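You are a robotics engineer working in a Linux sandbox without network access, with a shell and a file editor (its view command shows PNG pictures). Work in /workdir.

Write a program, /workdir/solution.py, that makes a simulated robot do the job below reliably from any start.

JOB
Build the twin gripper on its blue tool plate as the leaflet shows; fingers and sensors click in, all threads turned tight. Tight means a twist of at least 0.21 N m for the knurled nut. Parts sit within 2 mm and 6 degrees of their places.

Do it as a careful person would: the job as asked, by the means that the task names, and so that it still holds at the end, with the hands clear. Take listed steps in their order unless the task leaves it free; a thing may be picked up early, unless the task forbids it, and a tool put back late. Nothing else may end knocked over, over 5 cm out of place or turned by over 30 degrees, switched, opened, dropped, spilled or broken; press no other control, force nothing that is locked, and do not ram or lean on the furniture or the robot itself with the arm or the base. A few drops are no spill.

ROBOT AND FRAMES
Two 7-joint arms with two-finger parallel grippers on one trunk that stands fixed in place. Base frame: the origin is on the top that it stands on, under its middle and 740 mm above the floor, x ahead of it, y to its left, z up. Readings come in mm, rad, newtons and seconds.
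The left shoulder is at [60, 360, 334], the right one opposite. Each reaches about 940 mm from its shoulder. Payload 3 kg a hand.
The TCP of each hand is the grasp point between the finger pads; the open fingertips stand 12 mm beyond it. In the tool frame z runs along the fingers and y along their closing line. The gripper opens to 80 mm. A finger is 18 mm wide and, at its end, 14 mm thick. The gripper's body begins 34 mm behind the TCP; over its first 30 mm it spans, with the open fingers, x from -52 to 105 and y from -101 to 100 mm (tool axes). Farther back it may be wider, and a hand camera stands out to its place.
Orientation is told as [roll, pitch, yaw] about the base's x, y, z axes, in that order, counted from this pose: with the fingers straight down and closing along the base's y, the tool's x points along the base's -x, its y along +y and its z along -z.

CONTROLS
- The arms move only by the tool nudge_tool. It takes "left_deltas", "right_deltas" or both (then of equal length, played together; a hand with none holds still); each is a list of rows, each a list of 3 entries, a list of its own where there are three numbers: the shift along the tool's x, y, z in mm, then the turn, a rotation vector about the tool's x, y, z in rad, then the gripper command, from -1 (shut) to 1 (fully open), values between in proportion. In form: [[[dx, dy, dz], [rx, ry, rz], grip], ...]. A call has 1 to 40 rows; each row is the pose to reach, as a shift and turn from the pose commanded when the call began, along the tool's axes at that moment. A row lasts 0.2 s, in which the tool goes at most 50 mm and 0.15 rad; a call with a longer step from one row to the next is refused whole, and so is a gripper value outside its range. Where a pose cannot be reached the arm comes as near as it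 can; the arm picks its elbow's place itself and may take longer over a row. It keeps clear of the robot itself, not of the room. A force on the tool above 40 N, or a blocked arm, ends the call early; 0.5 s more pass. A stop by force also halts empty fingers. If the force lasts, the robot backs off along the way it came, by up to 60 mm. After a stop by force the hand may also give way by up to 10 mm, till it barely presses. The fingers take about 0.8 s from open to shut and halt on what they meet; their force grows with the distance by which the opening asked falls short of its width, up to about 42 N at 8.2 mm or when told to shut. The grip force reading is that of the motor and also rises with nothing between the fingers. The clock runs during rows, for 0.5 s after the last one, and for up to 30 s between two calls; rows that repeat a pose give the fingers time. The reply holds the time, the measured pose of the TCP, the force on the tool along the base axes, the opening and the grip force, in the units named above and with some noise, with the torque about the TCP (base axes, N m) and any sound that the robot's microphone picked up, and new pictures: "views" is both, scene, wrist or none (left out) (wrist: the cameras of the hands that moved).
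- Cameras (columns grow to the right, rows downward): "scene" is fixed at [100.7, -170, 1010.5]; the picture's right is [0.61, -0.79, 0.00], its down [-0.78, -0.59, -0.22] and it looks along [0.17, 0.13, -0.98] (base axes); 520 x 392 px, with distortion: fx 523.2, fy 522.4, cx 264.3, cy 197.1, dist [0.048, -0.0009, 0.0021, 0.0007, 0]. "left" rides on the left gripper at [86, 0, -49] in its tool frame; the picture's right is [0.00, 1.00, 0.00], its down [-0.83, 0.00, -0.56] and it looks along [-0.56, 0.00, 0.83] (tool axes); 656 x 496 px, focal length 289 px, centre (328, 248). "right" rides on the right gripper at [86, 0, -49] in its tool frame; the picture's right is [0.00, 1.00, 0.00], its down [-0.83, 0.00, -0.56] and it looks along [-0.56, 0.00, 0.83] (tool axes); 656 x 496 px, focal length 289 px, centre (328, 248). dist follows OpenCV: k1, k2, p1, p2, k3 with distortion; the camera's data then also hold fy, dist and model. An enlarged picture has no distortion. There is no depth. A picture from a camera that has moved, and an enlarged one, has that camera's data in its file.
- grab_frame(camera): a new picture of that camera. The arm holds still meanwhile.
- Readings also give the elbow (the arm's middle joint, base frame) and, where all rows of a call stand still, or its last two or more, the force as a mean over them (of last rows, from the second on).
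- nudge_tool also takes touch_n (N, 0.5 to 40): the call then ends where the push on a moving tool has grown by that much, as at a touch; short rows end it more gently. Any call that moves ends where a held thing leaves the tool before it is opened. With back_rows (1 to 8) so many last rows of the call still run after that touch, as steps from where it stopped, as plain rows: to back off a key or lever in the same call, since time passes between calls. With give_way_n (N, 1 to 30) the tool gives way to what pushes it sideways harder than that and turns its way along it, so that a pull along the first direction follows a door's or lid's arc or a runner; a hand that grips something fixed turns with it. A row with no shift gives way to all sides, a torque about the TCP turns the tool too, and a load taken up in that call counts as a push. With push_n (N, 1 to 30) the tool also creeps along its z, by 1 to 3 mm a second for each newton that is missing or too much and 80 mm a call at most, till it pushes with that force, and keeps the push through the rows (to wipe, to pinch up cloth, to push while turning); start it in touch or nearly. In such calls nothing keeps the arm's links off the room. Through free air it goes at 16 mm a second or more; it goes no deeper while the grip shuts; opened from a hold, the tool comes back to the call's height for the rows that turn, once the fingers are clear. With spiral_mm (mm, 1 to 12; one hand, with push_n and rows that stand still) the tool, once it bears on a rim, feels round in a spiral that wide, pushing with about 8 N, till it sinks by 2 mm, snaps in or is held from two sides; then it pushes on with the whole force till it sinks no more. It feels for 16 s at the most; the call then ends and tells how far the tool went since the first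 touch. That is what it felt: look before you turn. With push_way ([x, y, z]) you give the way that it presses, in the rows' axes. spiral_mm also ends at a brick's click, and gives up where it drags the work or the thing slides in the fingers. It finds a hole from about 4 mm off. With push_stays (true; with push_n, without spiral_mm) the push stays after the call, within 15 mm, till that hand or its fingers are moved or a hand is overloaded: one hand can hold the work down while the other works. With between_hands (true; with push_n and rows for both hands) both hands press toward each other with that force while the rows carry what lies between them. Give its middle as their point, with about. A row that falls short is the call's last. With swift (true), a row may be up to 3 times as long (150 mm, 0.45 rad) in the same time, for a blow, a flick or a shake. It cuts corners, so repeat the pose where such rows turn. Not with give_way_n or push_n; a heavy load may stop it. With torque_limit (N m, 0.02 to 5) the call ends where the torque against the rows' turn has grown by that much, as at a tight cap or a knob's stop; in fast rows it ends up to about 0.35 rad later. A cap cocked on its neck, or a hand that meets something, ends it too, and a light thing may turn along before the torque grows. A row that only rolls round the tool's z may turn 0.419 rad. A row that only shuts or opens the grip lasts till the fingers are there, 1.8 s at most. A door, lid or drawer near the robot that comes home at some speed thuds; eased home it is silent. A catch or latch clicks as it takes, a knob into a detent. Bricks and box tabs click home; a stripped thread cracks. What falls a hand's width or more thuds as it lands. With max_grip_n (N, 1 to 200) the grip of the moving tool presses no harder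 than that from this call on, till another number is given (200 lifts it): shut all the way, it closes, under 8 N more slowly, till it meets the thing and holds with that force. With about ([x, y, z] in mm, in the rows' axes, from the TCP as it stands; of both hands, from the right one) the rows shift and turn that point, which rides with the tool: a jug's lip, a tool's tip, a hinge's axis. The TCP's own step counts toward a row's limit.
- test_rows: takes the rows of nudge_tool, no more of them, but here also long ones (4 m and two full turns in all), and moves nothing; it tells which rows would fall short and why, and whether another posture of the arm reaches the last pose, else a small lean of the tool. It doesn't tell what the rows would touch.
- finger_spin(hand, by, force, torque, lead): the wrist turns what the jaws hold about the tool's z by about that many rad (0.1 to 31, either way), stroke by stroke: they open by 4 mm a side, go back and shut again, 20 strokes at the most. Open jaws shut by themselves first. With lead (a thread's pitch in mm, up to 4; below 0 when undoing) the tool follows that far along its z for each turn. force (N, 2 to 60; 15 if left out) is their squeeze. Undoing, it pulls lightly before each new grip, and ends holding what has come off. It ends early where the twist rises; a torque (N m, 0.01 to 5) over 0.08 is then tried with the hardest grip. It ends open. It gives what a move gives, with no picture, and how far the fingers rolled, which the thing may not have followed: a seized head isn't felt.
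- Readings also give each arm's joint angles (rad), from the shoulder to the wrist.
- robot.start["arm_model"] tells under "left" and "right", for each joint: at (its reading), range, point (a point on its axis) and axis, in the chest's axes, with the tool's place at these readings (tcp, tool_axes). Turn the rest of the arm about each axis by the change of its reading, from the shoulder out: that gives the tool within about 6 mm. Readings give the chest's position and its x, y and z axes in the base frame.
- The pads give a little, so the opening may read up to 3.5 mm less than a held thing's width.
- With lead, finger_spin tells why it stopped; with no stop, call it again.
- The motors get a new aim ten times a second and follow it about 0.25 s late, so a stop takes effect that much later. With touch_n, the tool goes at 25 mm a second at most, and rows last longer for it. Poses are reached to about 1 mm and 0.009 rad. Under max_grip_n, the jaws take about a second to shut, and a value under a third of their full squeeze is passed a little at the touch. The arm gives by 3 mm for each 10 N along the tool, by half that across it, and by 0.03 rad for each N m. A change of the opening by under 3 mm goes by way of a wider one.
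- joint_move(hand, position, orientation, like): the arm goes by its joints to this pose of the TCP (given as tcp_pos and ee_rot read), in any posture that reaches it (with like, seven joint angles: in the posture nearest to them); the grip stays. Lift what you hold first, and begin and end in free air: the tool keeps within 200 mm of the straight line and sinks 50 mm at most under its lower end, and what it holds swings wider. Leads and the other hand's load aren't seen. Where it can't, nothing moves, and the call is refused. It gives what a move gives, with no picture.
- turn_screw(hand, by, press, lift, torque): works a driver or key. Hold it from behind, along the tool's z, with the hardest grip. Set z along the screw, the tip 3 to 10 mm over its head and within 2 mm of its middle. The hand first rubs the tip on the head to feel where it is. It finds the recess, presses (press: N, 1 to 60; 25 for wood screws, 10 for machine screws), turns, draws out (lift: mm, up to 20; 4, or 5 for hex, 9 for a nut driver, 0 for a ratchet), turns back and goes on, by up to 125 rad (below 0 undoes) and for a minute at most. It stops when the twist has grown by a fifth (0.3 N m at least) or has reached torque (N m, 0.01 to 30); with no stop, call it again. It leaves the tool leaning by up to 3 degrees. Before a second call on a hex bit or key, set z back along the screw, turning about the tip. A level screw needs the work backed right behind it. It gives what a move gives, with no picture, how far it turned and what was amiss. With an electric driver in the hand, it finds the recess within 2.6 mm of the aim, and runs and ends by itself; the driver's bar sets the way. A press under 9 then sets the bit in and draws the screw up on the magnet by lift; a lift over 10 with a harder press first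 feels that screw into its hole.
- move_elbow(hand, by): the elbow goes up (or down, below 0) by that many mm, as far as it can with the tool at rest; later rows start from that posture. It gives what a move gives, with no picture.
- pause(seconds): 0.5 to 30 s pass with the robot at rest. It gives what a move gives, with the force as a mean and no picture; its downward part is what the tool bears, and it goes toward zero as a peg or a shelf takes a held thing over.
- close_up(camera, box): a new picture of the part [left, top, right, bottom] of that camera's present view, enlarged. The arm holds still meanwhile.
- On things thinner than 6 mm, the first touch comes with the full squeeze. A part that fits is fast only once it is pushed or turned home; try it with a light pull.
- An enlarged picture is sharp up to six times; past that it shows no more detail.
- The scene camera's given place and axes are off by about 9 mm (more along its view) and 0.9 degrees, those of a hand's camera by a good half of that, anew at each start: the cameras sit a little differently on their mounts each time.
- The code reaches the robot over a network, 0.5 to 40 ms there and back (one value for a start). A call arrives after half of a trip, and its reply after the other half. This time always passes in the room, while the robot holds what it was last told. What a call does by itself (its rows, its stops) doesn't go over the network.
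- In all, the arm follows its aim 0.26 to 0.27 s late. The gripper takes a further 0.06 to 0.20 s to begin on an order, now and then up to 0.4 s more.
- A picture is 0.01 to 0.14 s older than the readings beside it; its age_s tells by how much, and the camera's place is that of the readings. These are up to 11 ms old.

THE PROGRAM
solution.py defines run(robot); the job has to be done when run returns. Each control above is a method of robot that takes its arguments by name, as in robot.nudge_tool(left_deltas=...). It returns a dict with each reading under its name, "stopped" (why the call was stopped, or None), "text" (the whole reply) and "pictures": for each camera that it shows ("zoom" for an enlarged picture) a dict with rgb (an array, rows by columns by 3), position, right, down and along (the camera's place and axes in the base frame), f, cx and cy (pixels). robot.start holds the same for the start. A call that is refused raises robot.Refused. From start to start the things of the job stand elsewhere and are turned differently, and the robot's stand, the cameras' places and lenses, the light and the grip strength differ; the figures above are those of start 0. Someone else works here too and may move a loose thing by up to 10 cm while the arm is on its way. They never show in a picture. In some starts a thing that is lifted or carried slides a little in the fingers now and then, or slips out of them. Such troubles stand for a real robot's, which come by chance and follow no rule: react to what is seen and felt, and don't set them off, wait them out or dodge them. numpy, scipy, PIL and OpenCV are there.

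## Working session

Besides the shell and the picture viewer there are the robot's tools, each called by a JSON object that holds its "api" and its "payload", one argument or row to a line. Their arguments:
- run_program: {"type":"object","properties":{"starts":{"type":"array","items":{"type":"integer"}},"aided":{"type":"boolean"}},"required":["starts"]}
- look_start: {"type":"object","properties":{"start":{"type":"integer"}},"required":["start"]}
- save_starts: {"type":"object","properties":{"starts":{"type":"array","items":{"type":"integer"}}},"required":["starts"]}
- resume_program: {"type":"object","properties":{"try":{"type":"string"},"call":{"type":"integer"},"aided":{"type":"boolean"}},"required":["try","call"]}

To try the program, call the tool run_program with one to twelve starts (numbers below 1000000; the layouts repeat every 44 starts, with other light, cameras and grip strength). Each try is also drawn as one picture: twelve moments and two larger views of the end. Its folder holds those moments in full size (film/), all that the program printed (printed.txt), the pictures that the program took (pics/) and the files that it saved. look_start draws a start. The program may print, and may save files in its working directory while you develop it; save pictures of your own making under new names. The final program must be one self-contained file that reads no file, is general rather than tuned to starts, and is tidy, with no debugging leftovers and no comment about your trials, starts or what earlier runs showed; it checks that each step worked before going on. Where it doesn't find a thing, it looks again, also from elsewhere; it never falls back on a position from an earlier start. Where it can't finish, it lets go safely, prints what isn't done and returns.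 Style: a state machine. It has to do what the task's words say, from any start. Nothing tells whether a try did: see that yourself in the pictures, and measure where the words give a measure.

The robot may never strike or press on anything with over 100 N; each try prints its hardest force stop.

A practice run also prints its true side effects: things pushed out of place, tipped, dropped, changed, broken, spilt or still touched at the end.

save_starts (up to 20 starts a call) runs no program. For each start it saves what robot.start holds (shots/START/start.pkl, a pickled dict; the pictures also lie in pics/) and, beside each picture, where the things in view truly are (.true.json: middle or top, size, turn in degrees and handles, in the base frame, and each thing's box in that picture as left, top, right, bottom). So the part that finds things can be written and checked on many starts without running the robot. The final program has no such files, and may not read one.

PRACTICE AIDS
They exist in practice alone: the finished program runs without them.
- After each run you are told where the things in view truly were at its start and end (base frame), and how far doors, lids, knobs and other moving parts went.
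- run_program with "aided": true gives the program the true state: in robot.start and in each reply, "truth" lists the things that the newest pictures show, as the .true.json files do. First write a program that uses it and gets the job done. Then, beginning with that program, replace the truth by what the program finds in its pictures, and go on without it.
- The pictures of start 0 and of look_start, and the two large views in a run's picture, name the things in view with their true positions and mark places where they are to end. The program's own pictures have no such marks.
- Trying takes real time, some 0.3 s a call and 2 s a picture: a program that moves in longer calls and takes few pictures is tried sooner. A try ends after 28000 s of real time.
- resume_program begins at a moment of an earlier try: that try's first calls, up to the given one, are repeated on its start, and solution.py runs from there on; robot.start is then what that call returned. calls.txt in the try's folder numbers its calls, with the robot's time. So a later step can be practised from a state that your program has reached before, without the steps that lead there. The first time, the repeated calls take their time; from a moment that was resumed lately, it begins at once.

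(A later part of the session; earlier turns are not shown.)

```bash
cd /workdir; sed -n 231,450p src/h_plan.py
```

```text
        """The best way to take a part straight to one of the slots: its merit, a pick and a place."""
        best, slots = NO_MOVE, [slot for slot in slots if slot.kind is thing.kind]
        for lean, share in ((0.01, 1.0), (0.8, 0.4))[:1 if thing.kind is NUT else 2]:
            choice = [grasp for grasp in grasps(thing.kind) if grasp.lean <= lean and round(grasp.lean / 0.131) % 2 == 0]
            for pick, slot in itertools.product(self.picks(thing, relief, choice), slots):
                if share * pick.merit > best[0]:
                    place = self.fitting(pick.arm, pick.grasp, slot, relief)
                    if place and share * pick.merit * place.merit > best[0]:
                        best = share * pick.merit * place.merit, pick, place
            if best[0] > 2 * self.GOOD:
                break
        return best

    def transfers(self, thing, relief, rests, keep_free=NO_POINTS):
        """Ways to take a thing and set it down elsewhere, the best first."""
        taken = self.scene.relief().add(keep_free)
        spots = self.spots(taken)
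        skewed = [(gap, sign * skew, 0.3) for gap, skew in ((17, 0.25), (22, 0.45)) for sign in SIDES]
        for rest in rests:
            options = []
            exact, askew = ([grasp for grasp in grasps(thing.kind) if letting_go(thing.kind, rest, grasp, (leeway,))]
                            for leeway in (0.0, 0.27))
            square = self.picks(thing, relief, exact) or self.picks(thing, relief, set(askew) - set(exact))
            picks = square or self.picks(thing, relief, [grasp for grasp in askew if grasp.width < 50], skewed)
            for arm in self.arms:
                useful = [pick for pick in picks if pick.arm is arm]
                options += [(pick.merit * place.merit, pick, place) for pick in useful[:3]
                            for place in self.set_downs(arm, pick.grasp, thing.kind, rest, relief, spots)
                            if square or not place.holder]
            best = {}
            for option in sorted(options, key=lambda option: -option[0]):
                pose = option[2].pose
                best.setdefault(tuple(pose[:2, 0].round() if option[2].holder else pose[:2, 3] // 80), option)
            yield from list(best.values())[:8]

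    def indirect(self, thing, slots, relief, stops):
        """The first move of a way to a slot with so many set-downs."""
        if stops == 0:
            return self.direct(thing, slots, relief)
        best = NO_MOVE
        rests = thing.kind.rests[:1] if stops == 1 else thing.kind.rests
        for merit, pick, place in itertools.islice(self.transfers(thing, relief, rests), 10):
            if merit > best[0]:
                merit *= min(1.0, 2 * self.indirect(Thing(thing.kind, place.pose), slots, relief, stops - 1)[0])
                best = max(best, (merit, pick, place), key=lambda option: option[0])
            if best[0] > 4 * self.GOOD:
                break
        return best

    def place_for(self, arm, pick, slot, held):
        """A new place for a part that is already in the fingers: the slot if that works, else one to set it down."""
        kind, relief = pick.thing.kind, self.scene.relief()
        grasp = Grasp(inverse(held), pick.grasp.width, 1.0)
        options = [self.fitting(arm, grasp, slot, relief)] if slot else []
        for rest in kind.rests:
            if not any(options):
                options = self.set_downs(arm, grasp, kind, rest, relief, self.spots(relief))
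        return max(filter(None, options), key=lambda option: option.merit, default=None)

    def reach_in(self, slot, relief):
        """The best way to get upright fingers round a part in its slot."""
        best = NO_MOVE
        for arm, grasp in itertools.product(self.arms, upright_grasps(slot.kind)):
            place = self.fitting(arm, grasp, slot, relief) if grasp.merit > best[0] else None
            if place and grasp.merit * place.merit > best[0]:
                best = grasp.merit * place.merit, Pick(Thing(slot.kind, place.pose), arm, grasp, place.pose,
                                                       grasp.width + self.RELEASE, place.hover, place.merit), place
        return best

    def access(self, slot):
        """How well a hand gets at a slot once the parts before it are fitted, loose things aside."""
        scene = self.scene
        relief = scene.relief(slot, *scene.loose)
        for earlier in scene.slots[:scene.slots.index(slot)]:
            relief.add(carry(scene.seat(earlier), earlier.kind.points))
        return self.reach_in(slot, relief)[0]

    def plate_goals(self):
        """Poses close by to which the plate can slide, each with its track and the loose things on that."""
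        scene, plate = self.scene, self.scene.plate
        fixed = scene.relief(plate, *scene.loose)
        offsets = [(0, 0)] + [(length * np.cos(angle), length * np.sin(angle)) for length in (22, 40) for angle in circle(12)]
        for yaw, offset in itertools.product((0, -0.35, 0.35), offsets):
            way = untwist(inverse(scene.dragged) @ shift(*offset) @ turn(yaw * Z))
            track = np.vstack([carry(plate.pose @ twist(share * way), PLATE.points[::3]) for share in (0.3, 0.65, 1)])
            if fixed.clearance(track, (4,)) > 0 and scene.open_mat[Relief.cells(track)].all():
                swept = Relief().add(track)
                yield plate.pose @ twist(way), track, [thing for thing in scene.loose if swept.clearance(thing.points, (6,)) < 0]

    def drag(self, handles, goal):
        """The best way to slide the plate to a pose by one of the parts on it."""
        best = NO_MOVE
        with self.scene.plate_at(goal):
            relief = self.scene.relief()
            for slot, pick in handles:
                seat = self.scene.seat(slot)
                _, (hover,), (merit,) = pick.arm.postures(seat @ pick.grasp.pose, relief, pick.opening, self.HOVER)
                if abs(hover - pick.hover).max() < 0.8 and pick.merit * merit > best[0]:
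                    best = pick.merit * merit, pick, Place(seat, hover, merit, self.scene.plate, slot)
        return best

    def shift_plate(self, due):
        """If some slots are cramped and it is time to see to them: a move toward a better place for the plate."""
        scene, best = self.scene, NO_MOVE
        access = {slot: self.access(slot) for slot in scene.slots if not slot.filled}
        if min(access.values()) > self.CRAMPED or any(access[slot] > self.CRAMPED for slot in due if slot.kind not in CLICKING):
            return best

        def ease(slot, merit):  # a nut can only be turned from straight above
            return np.clip(merit / (2 * self.CRAMPED), 0.003 if slot.kind is NUT else 0.1, 1)

        handles = [(slot, pick) for slot in scene.slots if slot.filled and slot.kind is BODY
                   for pick in self.picks(Thing(BODY, scene.seat(slot)), scene.relief(), upright_grasps(BODY))]
        to_beat = 2.5 * np.prod([ease(*item) for item in access.items()])
        for goal, track, in_way in self.plate_goals() if handles else ():
            value = 0.3 ** len(in_way)
            with scene.plate_at(goal):
                for slot in sorted(access, key=access.get):
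                    value *= ease(slot, self.access(slot)) if value > to_beat else 0
            move = self.drag(handles, goal) if value > to_beat else NO_MOVE
            if move[1] and in_way:
                move = self.move_aside(in_way[0], track)
            if move[1]:
                best, to_beat = move, 1.15 * value
        return best

    def move_aside(self, thing, keep_free, depth=2):
        """The best way to set a thing down elsewhere, or else a move that makes way for that."""
        scene = self.scene
        for move in self.transfers(thing, scene.relief(thing), thing.kind.rests, keep_free):
            return move
        for move in self.transfers(thing, scene.relief(*scene.loose), thing.kind.rests, keep_free) if depth else ():
            return self.make_way(move, depth - 1)
        return NO_MOVE

    def make_way(self, move, depth=2):
        """A move that takes one of the loose things out of the way of the given move."""
        _, pick, place = move
        poses = np.array([pick.pose, place.pose])
        needed = np.vstack([*carry(poses @ pick.grasp.pose, hand_points(pick.opening)), carry(place.pose, pick.thing.kind.points)])
        for thing in self.scene.loose:
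            if thing is not pick.thing and Relief().add(thing.points).clearance(needed) < 4:
                move = self.move_aside(thing, needed[needed[:, 2] < 70], depth)
                if move[1]:
                    return move
        return NO_MOVE

    def rakes(self, thing, relief):
        """Ways to set the shut fingertips on top of a thing, the best first."""
        tops = np.unique(carry(thing.pose, [grip[0] for grip in GRIPS[thing.kind]]).round(), axis=0)
        tops[:, 2] = Relief().add(thing.points).widen(4)[Relief.cells(tops)]
        ways = itertools.product(np.unique(tops, axis=0), circle(24), spread(-1, 1, 0.25), (-2.5, 0, 2.5))
        tools = np.array([shift(*top) @ turn(yaw * Z) @ DOWN @ shift(aside) @ turn(tilt * Y)
                          @ shift(9 * np.sign(tilt), 0, -FINGERTIP) for top, yaw, tilt, aside in ways])
        picks = []
        for arm in self.arms:
            _, hovers, merits = arm.postures(tools, relief, 0, self.HOVER)
            picks += [Pick(thing, arm, Grasp(inverse(thing.pose) @ tool, 0, 1.0), thing.pose, 0, hover, -tool[2, 2] * merit)
                      for tool, hover, merit in zip(tools, hovers, merits) if merit > 0]
        return sorted(picks, key=lambda pick: -pick.merit)

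    def rake(self, thing):
        """The best way to slide a thing that the fingers cannot get round to where they have more room."""
        relief, best = self.scene.relief(thing), NO_MOVE
        near, tall = (Relief.CELL * ndimage.distance_transform_edt(free)
                      for free in (self.scene.open_mat & (relief.heights < 0), relief.heights < 70))
        comfort = np.minimum(tall / 90, 1) + np.minimum(near / 60, 0.5)
        slides = [turn(angle * Z)[:3, 0] * length for angle in circle(16) for length in (30, 55)]
        for pick in self.rakes(thing, relief)[:12]:
            tool = pick.pose @ pick.grasp.pose
            start = carry(tool, [FINGERTIP * Z])[0]
            cells = Relief.cells(np.linspace(start, start + slides, 8))
            gains = comfort[cells][-1] - comfort[cells][0]
            climbs = relief.widen(8)[cells].max(0) - max(thing.points[:, 2].min() + 2, relief.widen(8)[cells][0, 0])
            _, hovers, merits = pick.arm.postures([shift(*slide) @ tool for slide in slides], relief, 0, self.HOVER)
            for slide, gain, climb, hover, merit in zip(slides, gains, climbs, hovers, merits):
                value = gain * np.sqrt(pick.merit * merit)
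                if gain > 0.1 and climb <= 0 and abs(hover - pick.hover).max() < 0.6 and value > best[0]:
                    best = value, pick, Place(shift(*slide) @ pick.pose, hover, merit)
        return best

    def fetch(self, things, slots, without=()):
        """The best first move of one of the things toward one of the slots, with some others taken as gone."""
        best = NO_MOVE
        for stops, share in enumerate((1.0, 0.4, 0.2)):
            for thing in things:
                others = [other for other in self.scene.loose if other is not thing and other not in without]
                free = [slot for slot in slots if slot.kind is thing.kind
                        and not any(self.lies_on(other, slot) for other in others)]
                if free:
                    merit, pick, place = self.indirect(thing, free, self.scene.relief(thing, *without), stops)
                    best = max(best, (share * merit, pick, place), key=lambda option: option[0])
            if best[0] > share * self.GOOD:
                break
        return best

    def moves(self, slots):
        """Moves that bring the job on, in the order in which they are wanted."""
        scene, started = self.scene, [slot for slot in slots if slot.started]
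        yield self.shift_plate(started or slots)
        for slot in started:
            yield self.reach_in(slot, scene.relief(slot))
        slots = [slot for slot in slots if not slot.started]
        wanted = [thing for thing in scene.loose if any(slot.kind is thing.kind for slot in slots)]
        for thing in wanted:
            if sum(np.linalg.norm(thing.middle - place) < 20 for place in scene.mishaps) % 3 == 2:
                yield self.rake(thing)
        yield self.fetch(wanted, slots)
        for move in itertools.chain((self.reach_in(slot, scene.relief(slot, *scene.loose)) for slot in started),
                                    (self.fetch([thing], slots, scene.loose) for thing in wanted)):
            yield self.make_way(move) if move[1] else NO_MOVE
        yield from map(self.rake, wanted)

    def next_move(self, slots):
        """A pick and a place; both None if there is no way."""
        return next((move for move in self.moves(slots) if move[1]), NO_MOVE)[1:]
```

```bash
cd /workdir; sed -n 1,290p src/i_build.py
```

```text
# ---------------------------------------------------------------- the job

class Builder:
    """The state machine: each state is a method that returns the next state."""
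    LOOKOUTS = {'left': ((450, 20), (450, 230), (250, 330), (220, 160), (170, 20)),
                'right': ((220, -170), (450, -190), (450, -400), (270, -360), (430, -620), (220, -640))}
    CLICK = 26.0               # N, the push that takes a sensor or a finger home
    TIGHT = (0.3, 0.26, 0.23)  # N m, the twists to try for a nut
    SEATED = 1.5               # how far above its seat a part may seem to be
    SEEN = 0.5                 # the rating from which a part counts as being in its slot
    MOST_TROUBLES, MOST_MOVES, MOST_SEARCHES = 40, 70, 5

    def __init__(self, robot):
        left, right = self.arms = Arm(robot, 'left'), Arm(robot, 'right')
        left.other, right.other = right, left
        self.scene = Scene()
        self.planner = Planner(self.scene, [])
        self.arm = right
        self.views, self.unsure = [], []
        self.pick = self.place = None
        self.held = self.gripped = None  # the held part's pose in the tool frame, now and when it was taken
        self.troubles = self.moves = self.searches = self.inspections = self.tries = self.stops = 0

    def run(self):
        state = self.begin
        while state:
            state = self.step(state)

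    def step(self, state):
        try:
            return state()
        except Trouble as trouble:
            self.troubles += 1
            print(f'{state.__name__}: {trouble}')
            if state in (self.approach, self.grip):
                self.scene.mishaps.append(self.pick.thing.middle)
            return self.recover if self.troubles < self.MOST_TROUBLES else self.give_up

    # -- helpers

    def use(self, arm, relief):
        """Makes room for an arm by parking the other one."""
        with contextlib.suppress(NoWay):
            arm.other.park(relief)
        self.arm = arm

    def visit(self, arm, options, relief):
        """Goes to the first of some viewpoints that has a free way; returns that one or None."""
        for option in options[:4]:
            with contextlib.suppress(NoWay):
                arm.travel(option[1], relief)
                return option
        return None

    def overview(self, arms):
        """Pictures of the whole mat from above."""
        views, relief = [], self.scene.cover(125)
        offset = 45 * np.array([np.cos(2.4 * self.searches), np.sin(2.4 * self.searches)]) * (self.searches > 0)
        for arm in arms:
            self.use(arm, relief)
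            for lookout in self.LOOKOUTS[arm.side]:
                if lookout[1] < -450:  # only if the mat goes on that far
                    if Volume(views, np.subtract(lookout, 50), np.add(lookout, 50)).paint('mat', 0).mean() < 0.15:
                        continue
                options = self.planner.viewpoints(arm, (*(lookout + offset), 0), relief, (0,), (360,))
                options.sort(key=lambda option: 0.12 * abs(option[1] - arm.joints).max() - option[0])
                if self.visit(arm, options, relief):
                    views.append(arm.look(past_load=True))
        return views

    def look_round(self, arm, target, ranges, span):
        """Pictures of a place from sides that differ as much as the arm allows; each takes in the given span."""
        relief = self.scene.cover(125)
        self.use(arm, relief)
        options = self.planner.viewpoints(arm, target, relief, (0.25, 0.55, 0.85), ranges)
        views, yaws = [], []

        def appeal(option):
            merit, joints, yaw, length = option
            novelty = min([abs(np.sin((yaw - old) / 2)) for old in yaws], default=1.0)
            return min(merit, 0.8) * (novelty + 0.1) * ranges[0] / length - 0.02 * abs(joints - arm.joints).max()

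        for _ in range(3):
            options.sort(key=appeal, reverse=True)
            option = self.visit(arm, options, relief)
            options = [other for other in (options if option else options[4:]) if other is not option]
            if option:
                yaws.append(option[2])
                views.append(arm.look(target, max(1.0, option[3] * PICTURE[1] / FOCAL / span), past_load=True))
        return views

    def nearest_arm(self, point):
        """The arm that is to look at a point: the busy one, unless it is free and much farther off."""
        return min(self.planner.arms if self.held is None else [self.arm], key=lambda arm: (
            np.linalg.norm((arm.kinematics.shoulder - point)[:2]) - 250 * (arm is self.arm)))

    @property
    def kind(self):
        return self.pick.thing.kind

    def holding(self):
        return self.held is not None and self.arm.width > 0.5 * self.pick.grasp.width and self.arm.squeeze > 10

    def check_hold(self):
        if not self.holding():
            raise Trouble(f'the {self.kind.name} is not in the fingers')

    def close_on_part(self):
        """Goes down to the chosen part and shuts the fingers on it."""
        arm, pick = self.arm, self.pick
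        goal = pick.pose @ pick.grasp.pose
        arrived = arm.move(shift(z=50) @ goal, step=20) and arm.move(goal, step=4, touch_n=6)
        if arrived:
            arm.move(opening=0, max_grip_n=200)
        if not arrived or not -4 < arm.width - pick.grasp.width < 2:
            arm.shunned.append(pick.hover)
            self.scene.lose(pick.thing)
            raise Trouble(f'the fingers did not {"get" if arrived else "reach"} the {self.kind.name}')

    def let_go(self, gap=Planner.RELEASE):
        self.arm.ease()
        self.arm.move(opening=self.pick.grasp.width + gap, rest=1)
        self.held, self.arm.load = None, NO_POINTS

    def height(self):
        """How far the held part is above its seat."""
        return (self.arm.pose @ self.held - self.place.pose)[2, 3]

    def sight_hold(self, view):
        """Finds how the part sits in the fingers: as it was gripped, unless it has plainly slid."""
        kind = self.kind
        plumb = turn(np.arctan2(-view.tool[2, 0], -view.tool[2, 2]) * Y)

        def attempt(slid, tipped, spreads):
            def held(numbers):
                return plumb @ twist(numbers + (0, 0, slid, 0, tipped, 0)) @ inverse(plumb) @ self.gripped

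            numbers = fit(kind, [view], lambda numbers, _: view.tool @ held(numbers), spreads, (2.5, 1.5, 1, 0.7))
            support = view.edge_support(kind, view.tool @ held(numbers), ())
            return support.sum() / (len(support) + 1), abs(numbers[0]), held(numbers)

        support, aside, self.held = attempt(0, 0, (1.0, 0.4, 0.05, 0.004, 0.01, 0.004))
        ways = itertools.product((1.5, 4, 7, 10, 13) + (-1.5, -4) * (self.tries > 0),
                                 (0,) if kind.rounded and self.pick.grasp.lean < 0.01 else (-0.08, 0, 0.08))
        best = max((attempt(*way, (0.4, 0.4, 2.5, 0.004, 0.03, 0.004)) for way in ways), key=lambda result: result[0])
        if best[0] > support + (0.05 if aside < 1.3 else -0.03):
            support, _, self.held = best
        self.arm.load = carry(self.held, kind.coarse)
        return support

    def follow_holder(self, view, part):
        """Finds the plate or the stand anew, and with it the place of the part."""
        holder, before = self.place.holder, self.place.holder.pose
        self.scene.track([view], holder, [part])
        if self.scene.plate.rating == 0:
            raise Trouble('the plate is not where it was')
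        seat, self.place.pose = self.place.pose, holder.pose @ inverse(before) @ self.place.pose
        if np.linalg.norm(untwist(inverse(seat) @ self.place.pose) / (12, 12, 12, 1, 1, 0.1)) > 1:
            raise Trouble(f'the {holder.kind.name} has moved')

    def sight(self):
        """Looks at the held part and at its place; returns the tool's pose that puts the one into the other."""
        self.check_hold()
        view = self.arm.look()
        self.sight_hold(view)
        self.follow_holder(view, Thing(self.kind, self.arm.pose @ self.held))
        return self.place.pose @ inverse(self.held)

    def sight_seated(self):
        """How far the part stands above its seat, seen from here or else from higher up; None if it is not there."""
        for rise in (0, 35):
            if rise:
                self.arm.rise(rise, step=15)
            view = self.arm.look()
            self.follow_holder(view, Thing(self.kind, self.place.pose))
            seen = self.scene.in_hole(self.kind, self.place.pose, self.place.depth, [view])
            if seen.rating > self.SEEN:
                return seen.pose[2, 3] - self.place.pose[2, 3]
        self.scene.doubt = self.place.pose[:3, 3]
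        if self.place.slot:
            self.place.slot.started = False
        return None

    def give_back(self, height):
        """Counts the part as loose again, standing so high above its place."""
        self.scene.loose.append(Thing(self.kind, shift(z=height) @ self.place.pose, PLAIN))
        if self.place.slot:
            self.place.slot.started = False

    # -- finding the things

    def begin(self):
        for arm in self.arms:
            arm.move(shift(430, np.clip(arm.pose[1, 3], -620, 620), max(arm.pose[2, 3], 340)) @ DOWN, opening=0)
        return self.survey

    def survey(self):
        self.views = self.overview(self.arms)
        return self.calibrate

    def calibrate(self):
        """Finds the plate, and by it how each hand's camera sits."""
        rough = self.scene.rough_plate(self.views)
        for arm in self.arms[::-1] * 2:
            if rough is not None and arm not in self.planner.arms:
                views = self.look_round(arm, carry(rough, [12 * Z])[0], (290, 380, 480), 270)
                if len(views) > 1 and self.scene.calibrate(arm, views + [v for v in self.views if v.arm is arm], rough):
                    self.planner.arms.append(arm)
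        if not self.planner.arms:
            self.searches += 1
            return self.survey if self.searches < self.MOST_SEARCHES else self.finish
        return self.take_stock

    def take_stock(self):
        volume = Volume([view for view in self.views if view.arm in self.planner.arms], *Scene.AREA)
        self.scene.find_stands(volume)
        self.unsure = [thing for thing in self.scene.search(volume) if not thing.plain]
        self.scene.map_fixtures(volume)
        self.views, self.searches = [], 0
        return self.confirm

    def find(self):
        """Looks for what is missing: first round the place in doubt, then all over the mat."""
        scene, place = self.scene, self.scene.doubt
        self.searches = 0 if place is not None else self.searches + 1
        if self.searches > self.MOST_SEARCHES:
            return self.give_up
        self.arm.rise_above(135)
        if place is not None:
            views = self.look_round(self.nearest_arm(place), place * (1, 1, 0), (300, 400), 700)
            volume = Volume(views, place[:2] - 240, place[:2] + 240)
        else:
            views = self.overview(self.planner.arms if self.held is None else [self.arm])
            volume = Volume(views, *Scene.AREA)
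        scene.track(views)
        if scene.plate.rating == 0:
            scene.find_plate(volume)
        if self.held is None and scene.plate.rating > 0:
            self.unsure = [thing for thing in scene.search(volume) if not thing.plain]
        scene.doubt = None
        return self.confirm

    def confirm(self):
        """Takes a close look at each part that was not plainly seen lying on the mat."""
        if not self.unsure:
            return self.choose
        thing = self.unsure.pop()
        views = self.look_round(self.nearest_arm(thing.middle), thing.middle, (260, 340, 430), 170)
        if sum(view.sees([thing.middle])[0] for view in views) > 1 and thing in self.scene.loose:
            self.scene.loose.remove(thing)
            self.scene.search(Volume(views, thing.middle[:2] - 90, thing.middle[:2] + 90), [thing.kind])
        return self.confirm

    # -- moving a part

    def choose(self):
        """Decides on the next move, once all that it needs is known."""
        scene, due = self.scene, self.scene.due()
        wanted = () if self.held is not None else PARTS if self.searches < 2 else [slot.kind for slot in due]
        if (scene.plate.rating == 0 or any(scene.missing(kind) > 0 for kind in wanted)
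                or (scene.doubt is not None and self.held is None)):
            return self.find
        self.tries = 0
        if self.held is not None:
            self.place = self.planner.place_for(self.arm, self.pick, self.place.slot, self.held)
            return self.deliver if self.place else self.give_up
        if not due:
            return self.inspect
        self.moves += 1
        self.pick, self.place = self.planner.next_move(due)
        if not self.pick or self.moves > self.MOST_MOVES:
            return self.finish
        return self.approach

    def approach(self):
        """Goes above the part and looks at it from there."""
        pick, relief = self.pick, self.scene.cover()
        arm, thing = pick.arm, pick.thing
        self.use(arm, relief)
        arm.move(opening=pick.opening)
        arm.travel(pick.hover, relief)
        arm.snaps = self.stops = 0
        if self.place.slot and self.place.slot.started:
            return self.screw if self.kind is NUT else self.check
        dragging = self.place.slot and self.place.slot.filled
        thing = self.scene.plate if dragging else thing
        before = thing.pose
        self.scene.track([arm.look()], thing)
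```

```bash
cd /workdir; sed -n 291,545p src/i_build.py
```

```text
        change = thing.pose @ inverse(before)
        if self.scene.doubt is not None or distance(thing.pose, before) > 6 or abs(change[1, 0]) > 0.2:
            return self.choose
        pick.pose = change @ pick.pose
        return self.drag if dragging else self.grip if pick.opening else self.rake

    def rake(self):
        """Presses the shut fingertips on a part that they cannot get round, and slides it into the open."""
        arm, pick = self.arm, self.pick
        goal = pick.pose @ pick.grasp.pose
        arm.shunned.append(pick.hover)
        self.scene.mishaps.append(pick.thing.middle)
        arm.move(shift(z=15) @ goal, step=15)
        arm.move(shift(z=-5) @ goal, step=0.8, touch_n=5)
        arm.rise(-1.2)
        arm.move(shift(*(self.place.pose - pick.pose)[:3, 3]) @ arm.aim, step=3, touch_n=15)
        arm.rise(Planner.HOVER, step=10)
        self.scene.lose(pick.thing)
        return self.choose

    def drag(self):
        """Takes the plate by a body and slides it a little, to where the hands get at all its slots."""
        arm, pick, plate = self.arm, self.pick, self.scene.plate
        before = plate.pose
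        self.close_on_part()
        start = arm.pose
        arm.move(self.place.pose @ pick.grasp.pose, step=2, roll=0.02, touch_n=15)
        way = untwist(inverse(before) @ arm.pose @ inverse(start) @ before)
        plate.pose = before @ twist(way * (1, 1, 0, 0, 0, 1))
        self.let_go(13)
        arm.rise(Planner.HOVER, step=15)
        self.scene.track([arm.look()], plate)
        self.scene.dragged = self.scene.dragged @ inverse(before) @ plate.pose
        return self.choose

    def grip(self):
        arm, pick = self.arm, self.pick
        self.close_on_part()
        self.scene.loose.remove(pick.thing)
        offset = (inverse(arm.pose) @ pick.pose @ pick.grasp.pose)[:3, 3] * (1, 0, 1)
        self.held = self.gripped = shift(*offset) @ inverse(pick.grasp.pose)
        arm.load = carry(self.held, self.kind.coarse)
        arm.rise(10, step=4)
        arm.rise(Planner.HOVER - 10, step=20)
        return self.deliver

    def deliver(self):
        self.check_hold()
        self.arm.travel(self.place.hover, self.scene.cover())
        self.check_hold()
        return self.insert if self.place.holder else self.set_down

    def set_down(self):
        """Puts the part on the mat, for another grasp or the other hand."""
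        arm, kind = self.arm, self.kind
        self.sight_hold(arm.look())
        to_blade = 0.012 * np.sign(round(kind.points[:, 0].mean()))  # a finger falls unless it is let go leaning so
        goal = self.place.pose @ self.place.askew @ turn(to_blade * Y) @ inverse(self.held)
        arm.move(shift(z=8) @ goal, step=20)
        self.check_hold()
        arm.move(shift(z=-5) @ goal, step=0.7, touch_n=2.5)
        self.let_go(13)
        self.give_back(0)
        arm.rise(Planner.HOVER, step=15)
        self.scene.track([arm.look()], self.scene.loose[-1])
        return self.choose

    def insert(self):
        """Lines the part up by sight and pushes it in, more gently than would make it slide in the fingers."""
        arm, place = self.arm, self.place
        if self.tries == 0:
            arm.move(shift(z=place.depth + 8) @ self.sight(), step=12)
        goal = self.sight()
        if self.tries > 1:
            goal = shift(0.9 * np.cos(2.4 * self.tries), 0.9 * np.sin(2.4 * self.tries)) @ goal
        push = 6 if self.kind is NUT else min(18, 0.62 * arm.squeeze)
        arm.move(shift(z=place.depth + 3) @ goal, step=2)
        arm.move(shift(z=-6) @ goal, step=0.9, touch_n=push)
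        self.check_hold()
        if self.kind is NUT:
            return self.start_nut
        if self.height() < (place.depth - 3.5 if self.kind in CLICKING else 3):
            if self.kind in CLICKING and place.slot and not arm.snaps:
                arm.move(shift(z=-10) @ goal, step=0.9, touch_n=self.CLICK)
            return self.release
        self.tries += 1
        too_high = self.height() > place.depth + 5
        arm.move(shift(z=place.depth + 7) @ goal if not too_high else shift(z=10) @ arm.aim, step=4)
        if self.tries > 4 or too_high:
            arm.shunned.append(place.hover)
            place.slot = None
            raise Trouble(f'the {self.kind.name} does not go in')
        return self.insert

    def release(self):
        self.let_go()
        if self.place.slot:
            self.place.slot.started = True
        self.arm.rise(55, step=15)
        self.tries = 0
        return self.check

    def check(self):
        """Looks whether the part sits in its place; a sensor or a finger must also have clicked."""
        height, slot = self.sight_seated(), self.place.slot
        if height is None:
            return self.choose
        if slot and self.kind in CLICKING and (height > self.SEATED or not self.arm.snaps):
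            if self.tries < 2 and height < slot.depth - 3:
                return self.press
        if slot and height < self.SEATED * (2 if self.stops else 1):
            self.scene.mark(slot, True)
        elif slot and self.kind is NUT:
            return self.screw
        else:
            self.give_back(height)
        return self.choose

    def press(self):
        """Presses the part home with the shut fingertips."""
        arm, points = self.arm, self.kind.points
        self.tries += 1
        top = carry(self.place.pose, points[points[:, 2] > points[:, 2].max() - 0.1]).mean(0)
        tip = carry(arm.aim, [(-9 * np.sign(round(arm.aim[2, 0], 1)), 0, FINGERTIP)])[0]
        goal = shift(*(top - tip)) @ arm.aim
        arm.move(shift(z=self.place.depth + 10) @ goal, step=10)
        arm.move(opening=0)
        arm.move(shift(z=-12) @ goal, step=1.2, touch_n=self.CLICK)
        arm.move(shift(z=28) @ goal, step=10)
        arm.move(opening=self.pick.grasp.width + Planner.RELEASE)
        return self.check

    # -- the nuts

    def start_nut(self):
        """Gives the nut its first turn on the stud, and leaves it there."""
        arm = self.arm
        self.place.slot.started = True
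        arm.move(arm.aim @ turn(self.place.stroke * Z), roll=0.2, push_n=6, torque_limit=0.1)
        self.leave_nut()
        return self.screw

    def leave_nut(self):
        """Opens the fingers and rolls them back for the next stroke."""
        self.let_go()
        self.arm.move(self.place.pose @ self.pick.grasp.pose, step=4)

    def meet_nut(self):
        """Brings the open fingers round the nut on its stud; returns its height, or None if it is not there."""
        height = self.sight_seated()
        if height is not None and not self.arm.move(self.place.pose @ self.pick.grasp.pose, step=4, touch_n=10):
            raise Trouble('the fingers did not reach the nut')
        return height

    def screw(self):
        """Runs the nut down by a few strokes with a light grip, which slips before it drags the plate."""
        arm, width, height = self.arm, self.pick.grasp.width, self.meet_nut()
        if height is None:
            return self.choose
        self.tries += 1
        if self.tries > 4 and height > self.place.depth - 0.8:
            self.give_back(height)
            raise Trouble('the nut has not taken the thread')
        if self.tries > 30:
            print('the nut does not run down')
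            return self.give_up
        push = {'push_n': 5} if height > self.place.depth - 1.5 else {}
        if arm.wind(self.place.stroke, width - 3, width + Planner.RELEASE, torque_limit=0.1, **push):
            return self.screw
        self.leave_nut()
        return self.tighten

    def tighten(self):
        """Turns the nut with the hardest grip till the twist has stopped the hand twice; a push holds the plate."""
        arm, slot, height = self.arm, self.place.slot, self.meet_nut()
        if height is None:
            return self.choose
        if height > self.SEATED:
            return self.screw
        slot.twists += 1
        if slot.twists > 16:
            print('the nut does not get tight')
            return self.give_up
        arm.move(opening=0)
        push = {'push_n': min(0.8 * (arm.squeeze - 18), 14)} if arm.squeeze > 20 else {}
        arm.move(arm.aim @ turn(min(self.place.stroke, 0.6) * Z), roll=0.025,
                 torque_limit=self.TIGHT[min(slot.twists // 4, 2)], **push)
        self.stops += 'torque grew' in (arm.stopped or '')
        self.leave_nut()
        return self.tighten if self.stops < 2 else self.release

    # -- ends

    def recover(self):
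        """After trouble: rises clear, with the part if it is still in the fingers."""
        arm = self.arm
        arm.pause()
        if self.held is not None and self.place.slot and self.place.slot.started:
            self.let_go()
        if self.held is not None and not self.holding():
            self.scene.doubt = arm.pose[:3, 3]
            self.held, arm.load = None, NO_POINTS
        if self.held is None and arm.squeeze > 10 and arm.width > 2:
            arm.move(opening=arm.width + 10)
        arm.rise_above(85)
        return self.choose if self.scene.open_mat is not None else self.survey

    def inspect(self):
        """Looks at the finished work from three sides, and takes up again whatever is not in its place."""
        scene = self.scene
        self.inspections += 1
        self.arm.rise_above(135)
        middle = carry(scene.plate.pose, [50 * Z])[0]
        views = self.look_round(self.nearest_arm(middle), middle, (290, 380, 480), 270)
        scene.track(views, scene.plate)
        for slot in scene.slots:
            if scene.plate.rating > 0 and slot.kind is not BUSH:
                seen = scene.in_hole(slot.kind, scene.seat(slot), slot.depth, views)
                raised = seen.rating > PLAIN and seen.pose[2, 3] > slot.place[2] + self.SEATED
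                if raised or 0 < seen.rating < self.SEEN - 0.15:
                    scene.mark(slot, False)
                    slot.started = True
        return self.finish if self.inspections > 2 or (scene.plate.rating > 0 and not scene.due()) else self.choose

    def give_up(self):
        """Puts down what is still in the fingers: on a free place if it can, else straight below."""
        arm = self.arm
        if self.holding():
            with contextlib.suppress(Trouble):
                self.scene.stands.clear()
                place = self.planner.place_for(arm, self.pick, None, self.held)
                if place:
                    arm.travel(place.hover, self.scene.cover())
            with contextlib.suppress(Trouble):
                arm.rise(-5 - carry(arm.pose, arm.load)[:, 2].min(), step=4, touch_n=3)
                self.let_go(13)
        return self.finish

    def finish(self):
        for slot in self.scene.slots:
            if not slot.filled:
                print(f'not done: {slot}')
        for arm in (self.arm, self.arm.other):
            with contextlib.suppress(Trouble):
                arm.rise_above(135)
                arm.park(self.scene.cover())
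        return None


def run(robot):
    Builder(robot).run()
```

```bash
cd /workdir; cat src/d_space.py src/e_arm.py
```

```text
# ---------------------------------------------------------------- the robot's shape and its room

HAND = [Box((-21, -104, -111), (21, 104, -35)),     # palm
        Box((-53, -18, -82), (-21, 18, -45)),       # connector
        Box((78, -14, -82), (112, 14, -49)),        # camera
        Box((21, -10, -100), (85, 10, -68)),        # its bracket
        Box((-44, -44, -160), (44, 90, -108))]      # flange
FINGERTIP = 12.5   # how far the fingers reach beyond the TCP
BALL = np.array([[0, 0, -1]] + [[np.cos(a) * r, np.sin(a) * r, z]
                                for r, z in ((1, 0), (0.7, -0.7)) for a in circle(8)])


@functools.lru_cache(maxsize=64)
def finger_boxes(opening):
    layers = ((9, 0, 15, -5, FINGERTIP), (10, 7, 21, -12, -5), (10, 9, 26.5, -36, -12))
    return [Box((-half, side * (opening / 2 + inner), top), (half, side * (opening / 2 + outer), tip))
            for side in (-1, 1) for half, inner, outer, top, tip in layers]


def shell(boxes, step):
    """Points on the boxes, but for their faces toward the wrist."""
    skin = np.vstack([box.skin(step) for box in boxes])
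    return np.unique(skin[skin[:, 5] > -1, :3], axis=0)


HAND_POINTS = shell(HAND, 14)


@functools.lru_cache(maxsize=64)
def hand_points(opening):
    return np.vstack([shell(finger_boxes(opening), 9), HAND_POINTS])


class Relief:
    """The height of whatever stands at each place of the table."""
    CELL = 2.0
    CORNER = np.array([-340.0, -1100.0])
    SIZE = (600, 1100)
    MARGINS = (2, 4, 8, 14, 24)
    NOTHING, WALL = -100.0, 2000.0

    def __init__(self, heights=None):
        self.heights = np.full(self.SIZE, self.NOTHING, np.float32) if heights is None else heights.copy()
        self.widened = {}

    @classmethod
    def cells(cls, points):
        return tuple(np.clip((points[..., axis] - corner) / cls.CELL + 0.5, 0, size - 1).astype(int)
                     for axis, (corner, size) in enumerate(zip(cls.CORNER, cls.SIZE)))

    @classmethod
    @functools.cache
    def places(cls):
        return np.indices(cls.SIZE) * cls.CELL + cls.CORNER[:, None, None]

    @classmethod
    def of_room(cls, edge=-450.0):
        """The arms' feet, the camera mast, the walls, and the shelf that stands beyond the table's right edge."""
        relief = cls()
        x, y = cls.places()
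        relief.heights[np.hypot(x - FOOT[0], abs(y) - FOOT[1]) < 99] = 225
        relief.heights[np.hypot(x, y) < 54] = 42
        relief.heights[(abs(y) < 30) & (x > -30) & (x < 73)] = 102
        relief.heights[np.hypot(np.maximum(x + 5, 0), y) < 38] = cls.WALL
        relief.heights[(x > 700) | (x < -300) | (y > 980) | (y < edge - 530) | ((x < 0) & (y < edge - 40))] = cls.WALL
        return relief

    def add(self, points):
        np.maximum.at(self.heights, self.cells(points), points[:, 2])
        self.widened = {}
        return self

    def widen(self, margin):
        """The heights with everything made wider by the margin."""
        if margin not in self.widened:
            reach = int(np.ceil(margin / self.CELL))
            disc = np.hypot(*(np.indices((2 * reach + 1,) * 2) - reach)) <= reach + 0.3
            self.widened[margin] = cv2.dilate(self.heights, disc.astype(np.uint8))
        return self.widened[margin]

    def clearance(self, points, margins=MARGINS):
        """The room that each set of points has; zero or less where it touches something."""
        cells, heights = np.ravel_multi_index(self.cells(points), self.SIZE), points[..., 2].astype(np.float32)
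        return np.max([np.minimum((heights - self.widen(margin).take(cells)).min(-1), margin)
                       for margin in margins], axis=0)


class Kinematics:
    """Joint angles to poses and back, for many poses at once."""
    PARKED = np.array([0.7, 0.22, -1.5, 2.25, 0.2, 0.85, -0.8])  # the shoulder's narrow side faces the other arm's work
    RADII = np.array([72, 64, 62, 58, 58, 64, 64, 64, 60, 60, 60, 56, 44, 56, 56, 56, 48.0])
    TRUNK, WRIST = slice(0, 5), slice(13, None)  # which of these balls belong to the arm's foot and to its end
    SLACK = 0.45  # a distance from the joints' ends that is wide enough

    def __init__(self, start, side):
        model = start['arm_model'][side]
        chest = shift(*start['chest position'])
        chest[:3, :3] = np.array(start['chest axes']).T
        tool = shift(*model['tcp'])
        tool[:3, :3] = np.array(model['tool_axes']).T
        self.tool = chest @ tool
        self.zero = np.array(model['at'])
        self.low, self.high = np.array(model['range']).T
        points, axes = carry(chest, model['point']), unit(np.array(model['axis']) @ chest[:3, :3].T)
        self.shoulder, self.upward = points[0], np.sign(axes[0, 2])
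        self.lines = np.stack([np.c_[points, np.ones(7)], np.c_[axes, np.zeros(7)]], -1)
        self.screws = np.zeros((7, 4, 4))  # how each joint moves what it carries, for each rad
        self.screws[:, :3] = np.swapaxes(cross(axes[:, None], np.stack([np.vstack([X, Y, Z, -p]) for p in points])), 1, 2)
        self.inner_side = -np.sign(self.forward(0 * self.zero[None])[2][0, 5, 1] * self.shoulder[1])

    def forward(self, joints):
        """The tool's poses, and a point and the direction of each joint's axis."""
        angles, screws = (joints - self.zero).T[..., None, None], self.screws[:, None]
        frames = np.eye(4) + np.sin(angles) * screws + (1 - np.cos(angles)) * (screws @ screws)
        for i in range(1, 7):
            frames[i] = frames[i - 1] @ frames[i]
        points, axes = (frames[..., :3, :] @ self.lines[:, None]).transpose(3, 1, 0, 2)
        return frames[-1] @ self.tool, points, axes

    def solve(self, poses, seeds):
        """Joint angles near the seeds but away from the joints' ends, and whether they reach the poses."""
        joints = np.array(seeds, float)
        miss = np.ones(len(joints))
        for turn_number in range(22):
            todo = np.flatnonzero((miss > 3e-4) & ((miss < 0.15) | (turn_number < 10)))
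            if not len(todo):
                break
            tool, points, axes = self.forward(joints[todo])
            rest = poses[todo, :3, :3] @ np.swapaxes(tool[:, :3, :3], 1, 2)
            axis = rest[:, [2, 0, 1], [1, 2, 0]] - rest[:, [1, 2, 0], [2, 0, 1]]
            angle = np.arctan2(np.linalg.norm(axis, axis=1), np.trace(rest, axis1=1, axis2=2) - 1)
            error = np.hstack([(poses[todo, :3, 3] - tool[:, :3, 3]) / 300, unit(axis) * angle[:, None]])
            miss[todo] = np.linalg.norm(error, axis=1)
            slopes = np.concatenate([cross(axes, tool[:, None, :3, 3] - points) / 300, axes], 2)
            ease = np.clip(joints[todo], self.low + self.SLACK, self.high - self.SLACK) - joints[todo]
            ease *= 0.5 * (turn_number < 10)
            error -= (ease[:, None] @ slopes)[:, 0]
            normal = np.swapaxes(slopes, 1, 2) @ slopes + 1e-3 * np.eye(6)
            step = ease + (slopes @ np.linalg.solve(normal, error[..., None]))[..., 0]
            step /= np.maximum(1, abs(step).max(1, keepdims=True) / 0.5)
            joints[todo] = np.clip(joints[todo] + step, self.low + 0.03, self.high - 0.03)
        return joints, miss < 2e-3

    def seeds(self, poses, swivel, flip):
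        """Rough joint angles for the poses, with the third and the fifth joint as given."""
        wrist = poses[:, :3, 3] - 210 * poses[:, :3, 2] - self.shoulder
        bearing = np.arctan2(wrist[:, 1], wrist[:, 0])
        seeds = np.tile([0, 0.3, swivel, 2.8, flip, 0.1, 0] if flip else [0, 0.2, swivel, 2.2, 0, 0.75, 0], (len(poses), 1))
        seeds[:, 0] = self.upward * bearing - swivel
        tool, _, axes = self.forward(seeds)
        rest = np.swapaxes(tool[:, :3, :3], 1, 2) @ poses[:, :3, :3]
        roll = np.arctan2(rest[:, 1, 0] - rest[:, 0, 1], rest[:, 0, 0] + rest[:, 1, 1])
        middle = (self.low[6] + self.high[6]) / 2
        seeds[:, 6] = (roll * (axes[:, 6] * tool[:, :3, 2]).sum(1) - middle + np.pi) % (2 * np.pi) - np.pi + middle
        return seeds

    def slack(self, joints):
        """How far each posture is from a joint's end and from a stretched elbow."""
        ends = np.minimum(joints - self.low, self.high - joints)
        ends[:, 3] = np.minimum(2 * ends[:, 3], joints[:, 3] - 0.7)
        return ends.min(1)

    def balls(self, joints):
        """The middles of balls that cover the arm, from its foot to its flange."""
        tool, points, axes = self.forward(joints)
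        shoulder, top, elbow, wrist, flange = (points[:, i] for i in (1, 2, 3, 4, 6))
        back = axes[:, 4] * np.sign(((elbow - wrist) * axes[:, 4]).sum(1, keepdims=True))
        return np.stack(
            [shoulder - drop * Z for drop in (310, 220, 130)]
            + [shoulder + side * 72 * axes[:, 1] for side in SIDES]
            + [shoulder + share * (top - shoulder) for share in (0.25, 0.55, 0.85)]
            + [elbow + side * 52 * axes[:, 3] for side in SIDES]
            + [wrist + length * back + self.inner_side * offset * axes[:, 5]
               for length, offset in ((300, 0), (205, 25), (105, 80), (0, 75), (0, 0))]
            + [flange - length * tool[:, :3, 2] for length in (130, 55)], 1)


def gap_to_balls(points, radii, balls, ball_radii):
    """The least gap between each set of points (or balls) and its set of balls."""
    square = ((points ** 2).sum(-1)[..., None] + (balls ** 2).sum(-1)[..., None, :]
              - 2 * points @ np.swapaxes(balls, -1, -2))
    return (np.sqrt(np.maximum(square, 0)) - np.reshape(radii, (-1, 1)) - ball_radii).min((-1, -2))


# ---------------------------------------------------------------- one arm

class Arm:
    """Moves one arm and keeps its readings."""
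    APART = 22.0  # what the robot keeps between its own links; half of it for the hand
    DEEP = 50.0   # the greatest lack of room that is told apart
    STYLES = [(0, 0, 1.0)] + [(sign * swivel, sign * flip, share) for sign in SIDES  # third joint, fifth joint, merit
                              for swivel, flip, share in ((0.7, 0, 0.9), (0, 1.2, 0.45), (0, 2.3, 0.3))]

    def __init__(self, robot, side):
        self.robot, self.side = robot, side
        self.kinematics = Kinematics(robot.start, side)
        self.other = None
        self.dice = np.random.default_rng(0)
        self.mount = np.eye(4)      # the hand camera's true pose in its reported one
        self.mat_colour = MAT_COLOUR
        self.load = NO_POINTS  # points of what the fingers hold, in the tool frame
        self.bias = np.eye(4)       # the tool's pose as the camera's place gives it, against the readings
        self.shunned = []           # postures that led to trouble
        self.snaps = 0              # how many clicks the microphone has heard
        self.read(robot.start)
        self.aim = self.pose
        self.opening = self.width

    def read(self, reply):
        self.pose = (self.bias @ shift(*reply[f'{self.side}_tcp_pos'])
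                     @ turn(Rotation.from_euler('xyz', reply[f'{self.side}_ee_rot']).as_rotvec()) @ DOWN)
        self.joints = np.array(reply[f'{self.side}_joint angles'])
        self.force = np.array(reply[f'{self.side}_force'])
        self.moment = np.array(reply[f'{self.side}_moment'])
        self.width = reply[f'{self.side}_grip_width']
        self.squeeze = reply[f'{self.side}_grasp_force']
        self.stopped = reply['stopped']
        self.text = reply['text']
        self.snaps += any(line.startswith('heard') and 'snap' in line for line in self.text.splitlines())

    # -- planning

    def other_balls(self, joints):
        """Balls that cover the other arm and its hand in a posture, and their radii."""
        other = self.other.kinematics
        hand = carry(other.forward(joints[None])[0][0], [(30, y, -60) for y in (-60, 0, 60)])
        return np.vstack([other.balls(joints[None])[0], hand]), np.r_[Kinematics.RADII, 85, 85, 85]

    def hand_room(self, poses, relief, opening, others):
        """The hand's clearance from the table, the things on it and the other arm."""
        hand = carry(poses, hand_points(opening))
        return np.min([relief.clearance(hand), 10 * (hand[..., 2].min(1) - 1), hand[:, -len(HAND_POINTS):, 2].min(1) - 2,
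                       gap_to_balls(hand[:, ::3], 0, *others) - self.APART / 2], axis=0)

    def arm_room(self, joints, relief, others):
        """The clearance of the arm's links, and that of the hand from the arm's own foot."""
        balls, radii = self.kinematics.balls(joints), Kinematics.RADII
        trunk, wrist, links = Kinematics.TRUNK, Kinematics.WRIST, slice(Kinematics.TRUNK.stop, None)
        skin = (balls[:, links, None] + radii[links, None, None] * BALL).reshape(len(joints), -1, 3)
        hand = carry(self.kinematics.forward(joints)[0], HAND_POINTS[::3])
        return np.min([relief.clearance(skin),
                       gap_to_balls(balls[:, links], radii[links], *others) - self.APART,
                       gap_to_balls(balls[:, wrist], radii[wrist], balls[:, trunk], radii[trunk]) - self.APART,
                       gap_to_balls(hand, 0, balls[:, trunk], radii[trunk]) - self.APART / 2], axis=0)

    def postures(self, poses, relief, opening, rise=0.0):
        """For each pose its best posture, that posture after a rise, and their merit (zero: none)."""
        poses, kinematics = np.reshape(poses, (-1, 4, 4)), self.kinematics
        raised, others = shift(z=rise) @ poses, self.other_balls(Kinematics.PARKED)
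        best, merit, hand_room = np.zeros((2, len(poses), 7)), np.zeros(len(poses)), np.zeros(len(poses))
        reach = np.linalg.norm((carry(poses, [-210 * Z])[:, 0] - kinematics.shoulder)[:, :2], axis=1)
        for todo in np.array_split(np.flatnonzero(reach < 790), len(poses) // 400 + 1):
            hand_room[todo] = self.hand_room(poses[todo], relief, opening, others)
        for swivel, flip, share in self.STYLES:
            todo = np.flatnonzero((hand_room >= 2) & (merit < 0.9 * share * np.sqrt(ramp(hand_room, 0, 20)))
                                  & (reach < (350 if flip else 790)))
            if len(todo):
                low, reached = kinematics.solve(poses[todo], kinematics.seeds(poses[todo], swivel, flip))
                todo, low = todo[reached], low[reached]
            if len(todo):
                high, reached = kinematics.solve(raised[todo], low)
                slack = np.minimum(kinematics.slack(low), kinematics.slack(high))
                room = np.min([hand_room[todo], self.arm_room(low, relief, others), self.arm_room(high, relief, others)], 0)
                value = share * np.sqrt(ramp(room, 0, 20) * ramp(slack, 0, Kinematics.SLACK))
                for posture in self.shunned:
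                    off = abs(high - posture)
                    value *= np.where(off.max(1) < 0.25, 0.3, np.where(off[:, :5].max(1) < 0.2, 0.7, 1.0))
                better = reached & (slack > 0.1) & (room >= 2) & (value > merit[todo])
                merit[todo[better]] = value[better]
                best[:, todo[better]] = low[better], high[better]
        return best[0], best[1], merit

    def room(self, joints, relief):
        """The clearance of the arm, the hand and its load in each posture."""
        poses, others = self.kinematics.forward(joints)[0], self.other_balls(self.other.joints)
        rooms = [self.hand_room(poses, relief, round(self.width), others), self.arm_room(joints, relief, others)]
        if len(self.load):
            rooms.append(relief.clearance(carry(poses, self.load)))
        return np.maximum(np.min(rooms, axis=0), -self.DEEP)

    def leg_room(self, start, end, relief):
        """The least clearance on the way from one posture to another; near its ends it need only grow."""
        room = self.room(np.linspace(start, end, int(abs(end - start).max() / 0.04) + 2), relief)
        room = room[np.argmax(room[:7] > -self.DEEP):]  # an arm that has strayed too near a wall may leave it
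        growth = 1.5 * np.arange(len(room)) - 0.5
        return room[room < np.minimum(room[0] + growth, room[-1] + growth[::-1])].min(initial=np.inf)

    def waypoints(self, goal, relief):
        """The present posture, the goal, postures straight above these, and roomy ones scattered between them."""
        kinematics, ends = self.kinematics, np.array([self.joints, goal])
        poses, points = kinematics.forward(ends)[0], [ends]
        for height in (140, 190, 250, 330):
            lower = poses[:, 2, 3] < height - 15
            poses[lower, 2, 3] = height
            tops, reached = kinematics.solve(poses, ends)
            points.append(tops[lower & reached])
        vias = ends[0] + self.dice.uniform(0.1, 0.9, (100, 1)) * (ends[1] - ends[0])
        vias[:, :4] += self.dice.normal(0, (0.2, 0.2, 0.35, 0.25), (100, 4))
        vias[:, 5] = np.pi - vias[:, 1] - vias[:, 3]
        poses = kinematics.forward(vias)[0]
        poses[:, :3, 3] = np.clip(poses[:, :3, 3], (250, -750, 180), (500, 750, 400))
        vias, reached = kinematics.solve(poses, vias)
        points = np.vstack(points + [vias[reached & (kinematics.slack(vias) > 0.12)]])
        return np.vstack([ends, points[2:][self.room(points, relief)[2:] > 5][:36]])

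    def route(self, goal, relief, refused):
        """The shortest way to a posture that leaves enough room and avoids the refused legs; empty if there is none."""
        if self.room(goal[None], relief)[0] < -10:
            return []
        points, rooms = self.waypoints(goal, relief), {}
        lengths = np.linalg.norm((points[:, None] - points) * (1, 1, 1, 1, 0.5, 0.5, 0.3), axis=2) + 0.3
        for start, end in refused:
            lengths[np.ix_(abs(points - start).max(1) < 0.3, abs(points - end).max(1) < 0.3)] = np.inf
        for wanted in (13, 6, 1):
            costs = lengths.copy()
            for _ in range(300):
                _, following = csgraph.dijkstra(costs.T, indices=1, return_predecessors=True)
                stops = [0]
                while following[stops[-1]] >= 0:
                    stops.append(following[stops[-1]])
                for leg in itertools.pairwise(stops):
                    if leg not in rooms:
                        rooms[leg] = self.leg_room(*points[list(leg)], relief)
                    if rooms[leg] < wanted:
                        costs[leg] = np.inf
                        break
                else:
                    if stops[-1] == 1:
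                        return list(points[stops[1:]])
                    break
        return []

    # -- moving

    def travel(self, goal, relief):
        """Goes to a posture; where the robot refuses one route, by another."""
        refused = []
        for _ in range(3):
            route = self.route(goal, relief, refused)
            if not route and not self.rise_above(200):
                break
            for joints in route:
                start = self.joints
                if not self.jump(joints):
                    refused += [(start, joints), (self.joints, joints)]
                    break
                if joints is route[-1]:
                    return
        self.shunned.append(goal)
        raise NoWay(f'no free way for the {self.side} arm')

    def jump(self, joints, splits=3):
        """Goes straight by the joints, in parts if the robot would not follow that way; tells whether it arrived."""
        poses = self.kinematics.forward(np.linspace(self.joints, joints, 13))[0]
        path = poses[:, :3, 3]
        chord = np.linspace(path[0], path[-1], len(path))
        if np.linalg.norm(path - chord, axis=1).max() < 175 and path[:, 2].min() > chord[:, 2].min() - 40:
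            angles = Rotation.from_matrix((poses[-1] @ DOWN)[:3, :3]).as_euler('xyz')
            with contextlib.suppress(self.robot.Refused):
                self.read(self.robot.joint_move(hand=self.side, position=path[-1].tolist(),
                                                orientation=angles.tolist(), like=joints.tolist()))
                self.aim = self.pose
                if self.stopped:
                    raise Trouble(self.stopped)
                return True
        return splits > 0 and self.jump((self.joints + joints) / 2, splits - 1) and self.jump(joints, splits - 1)

    def park(self, relief):
        off = abs(self.joints - Kinematics.PARKED)
        if off[[1, 3, 5]].max() > 0.1 or off[[0, 2]].sum() > 0.5:
            self.travel(Kinematics.PARKED, relief)

    def play(self, rows, **options):
        """Runs rows of a pose, as six numbers from the present aim, and an opening; tells whether all ran."""
        deltas = [[way[:3].tolist(), way[3:].tolist(), opening / 40 - 1] for way, opening in rows]
        try:
            self.read(self.robot.nudge_tool(**{f'{self.side}_deltas': deltas}, **options))
        except self.robot.Refused as refusal:
            raise NoWay(f'the {self.side} arm refused to move: {refusal}') from refusal
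        way, self.opening = rows[-1]
        done = not self.stopped and 'out of reach' not in self.text
        if self.stopped and "row's line" in self.stopped and np.linalg.norm(way[:3]) > 0.1:
            gone = untwist(inverse(self.aim) @ self.pose)[:3]
            self.aim = self.aim @ twist(way * (gone @ way[:3]) / (way[:3] @ way[:3]))
        else:
            self.aim = self.aim @ twist(way) if done and 'push_n' not in options else self.pose
        return done

    def move(self, goal=None, opening=None, step=40.0, roll=0.14, rest=0, **options):
        """Moves the tool in a straight line, by rows of at most the given step and roll, and then rests."""
        way = np.zeros(6) if goal is None else untwist(inverse(self.aim) @ goal)
        opening = self.opening if opening is None else float(np.clip(opening, 0, 80))
        count = int(np.clip(np.ceil(max(np.linalg.norm(way[:3]) / step, np.linalg.norm(way[3:]) / roll)), 1, 40 - rest))
        return self.play([(way * min(1.0, (i + 1) / count), opening) for i in range(count + rest)], **options)

    def wind(self, stroke, shut, wide, **options):
        """Turns what is between the fingers clockwise by as many strokes as one call holds; ends open."""
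        rolls = [angle * np.r_[0, 0, 0, Z] for angle in spread(0, stroke, 0.4)]
        rows = [(way, shut) for way in rolls + rolls[-1:]] + [(way, wide) for way in rolls[::-1] + rolls[:1]]
        return self.play(rows * (40 // len(rows)), **options)

    def rise(self, height, **options):
        return self.move(shift(z=height) @ self.aim, **options)

    def rise_above(self, level):
        """Rises till no point of the hand or its load is under the level; tells whether it had to."""
        lack = level - carry(self.pose, np.vstack([hand_points(round(self.width)), self.load]))[:, 2].min()
        if lack > 5:
            self.rise(lack, step=20)
        return lack > 5

    def ease(self):
        """Gives way until the hand barely presses on anything."""
        for _ in range(3):
            if np.linalg.norm(self.force) > 3.5:
                self.move(shift(*self.force * (0.12, 0.12, 0.25)) @ self.aim, rest=1)

    def pause(self):
        self.read(self.robot.pause(seconds=0.5))

    # -- looking

    def camera(self, tool):
        return tool @ CAMERA @ self.mount

    def look(self, at=None, zoom=1.0, past_load=False):
        """A picture from the hand's camera, enlarged round a point if one is given."""
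        if at is None:
            reply = self.robot.grab_frame(camera=self.side)
        else:
            seen = carry(inverse(self.camera(self.pose)), [at])[0]
            half = PICTURE / 2 / zoom
            middle = np.clip(PICTURE / 2 + FOCAL * seen[:2] / seen[2], half, PICTURE - half)
            box = np.r_[middle - half, middle + half].round().astype(int).tolist()
            reply = self.robot.close_up(camera=self.side, box=box)
        view = View(reply['pictures'][self.side if at is None else 'zoom'], self, past_load)
        self.bias = shift(*(view.tool - self.pose)[:3, 3]) @ self.bias
        self.aim = self.pose = view.tool
        return view
```

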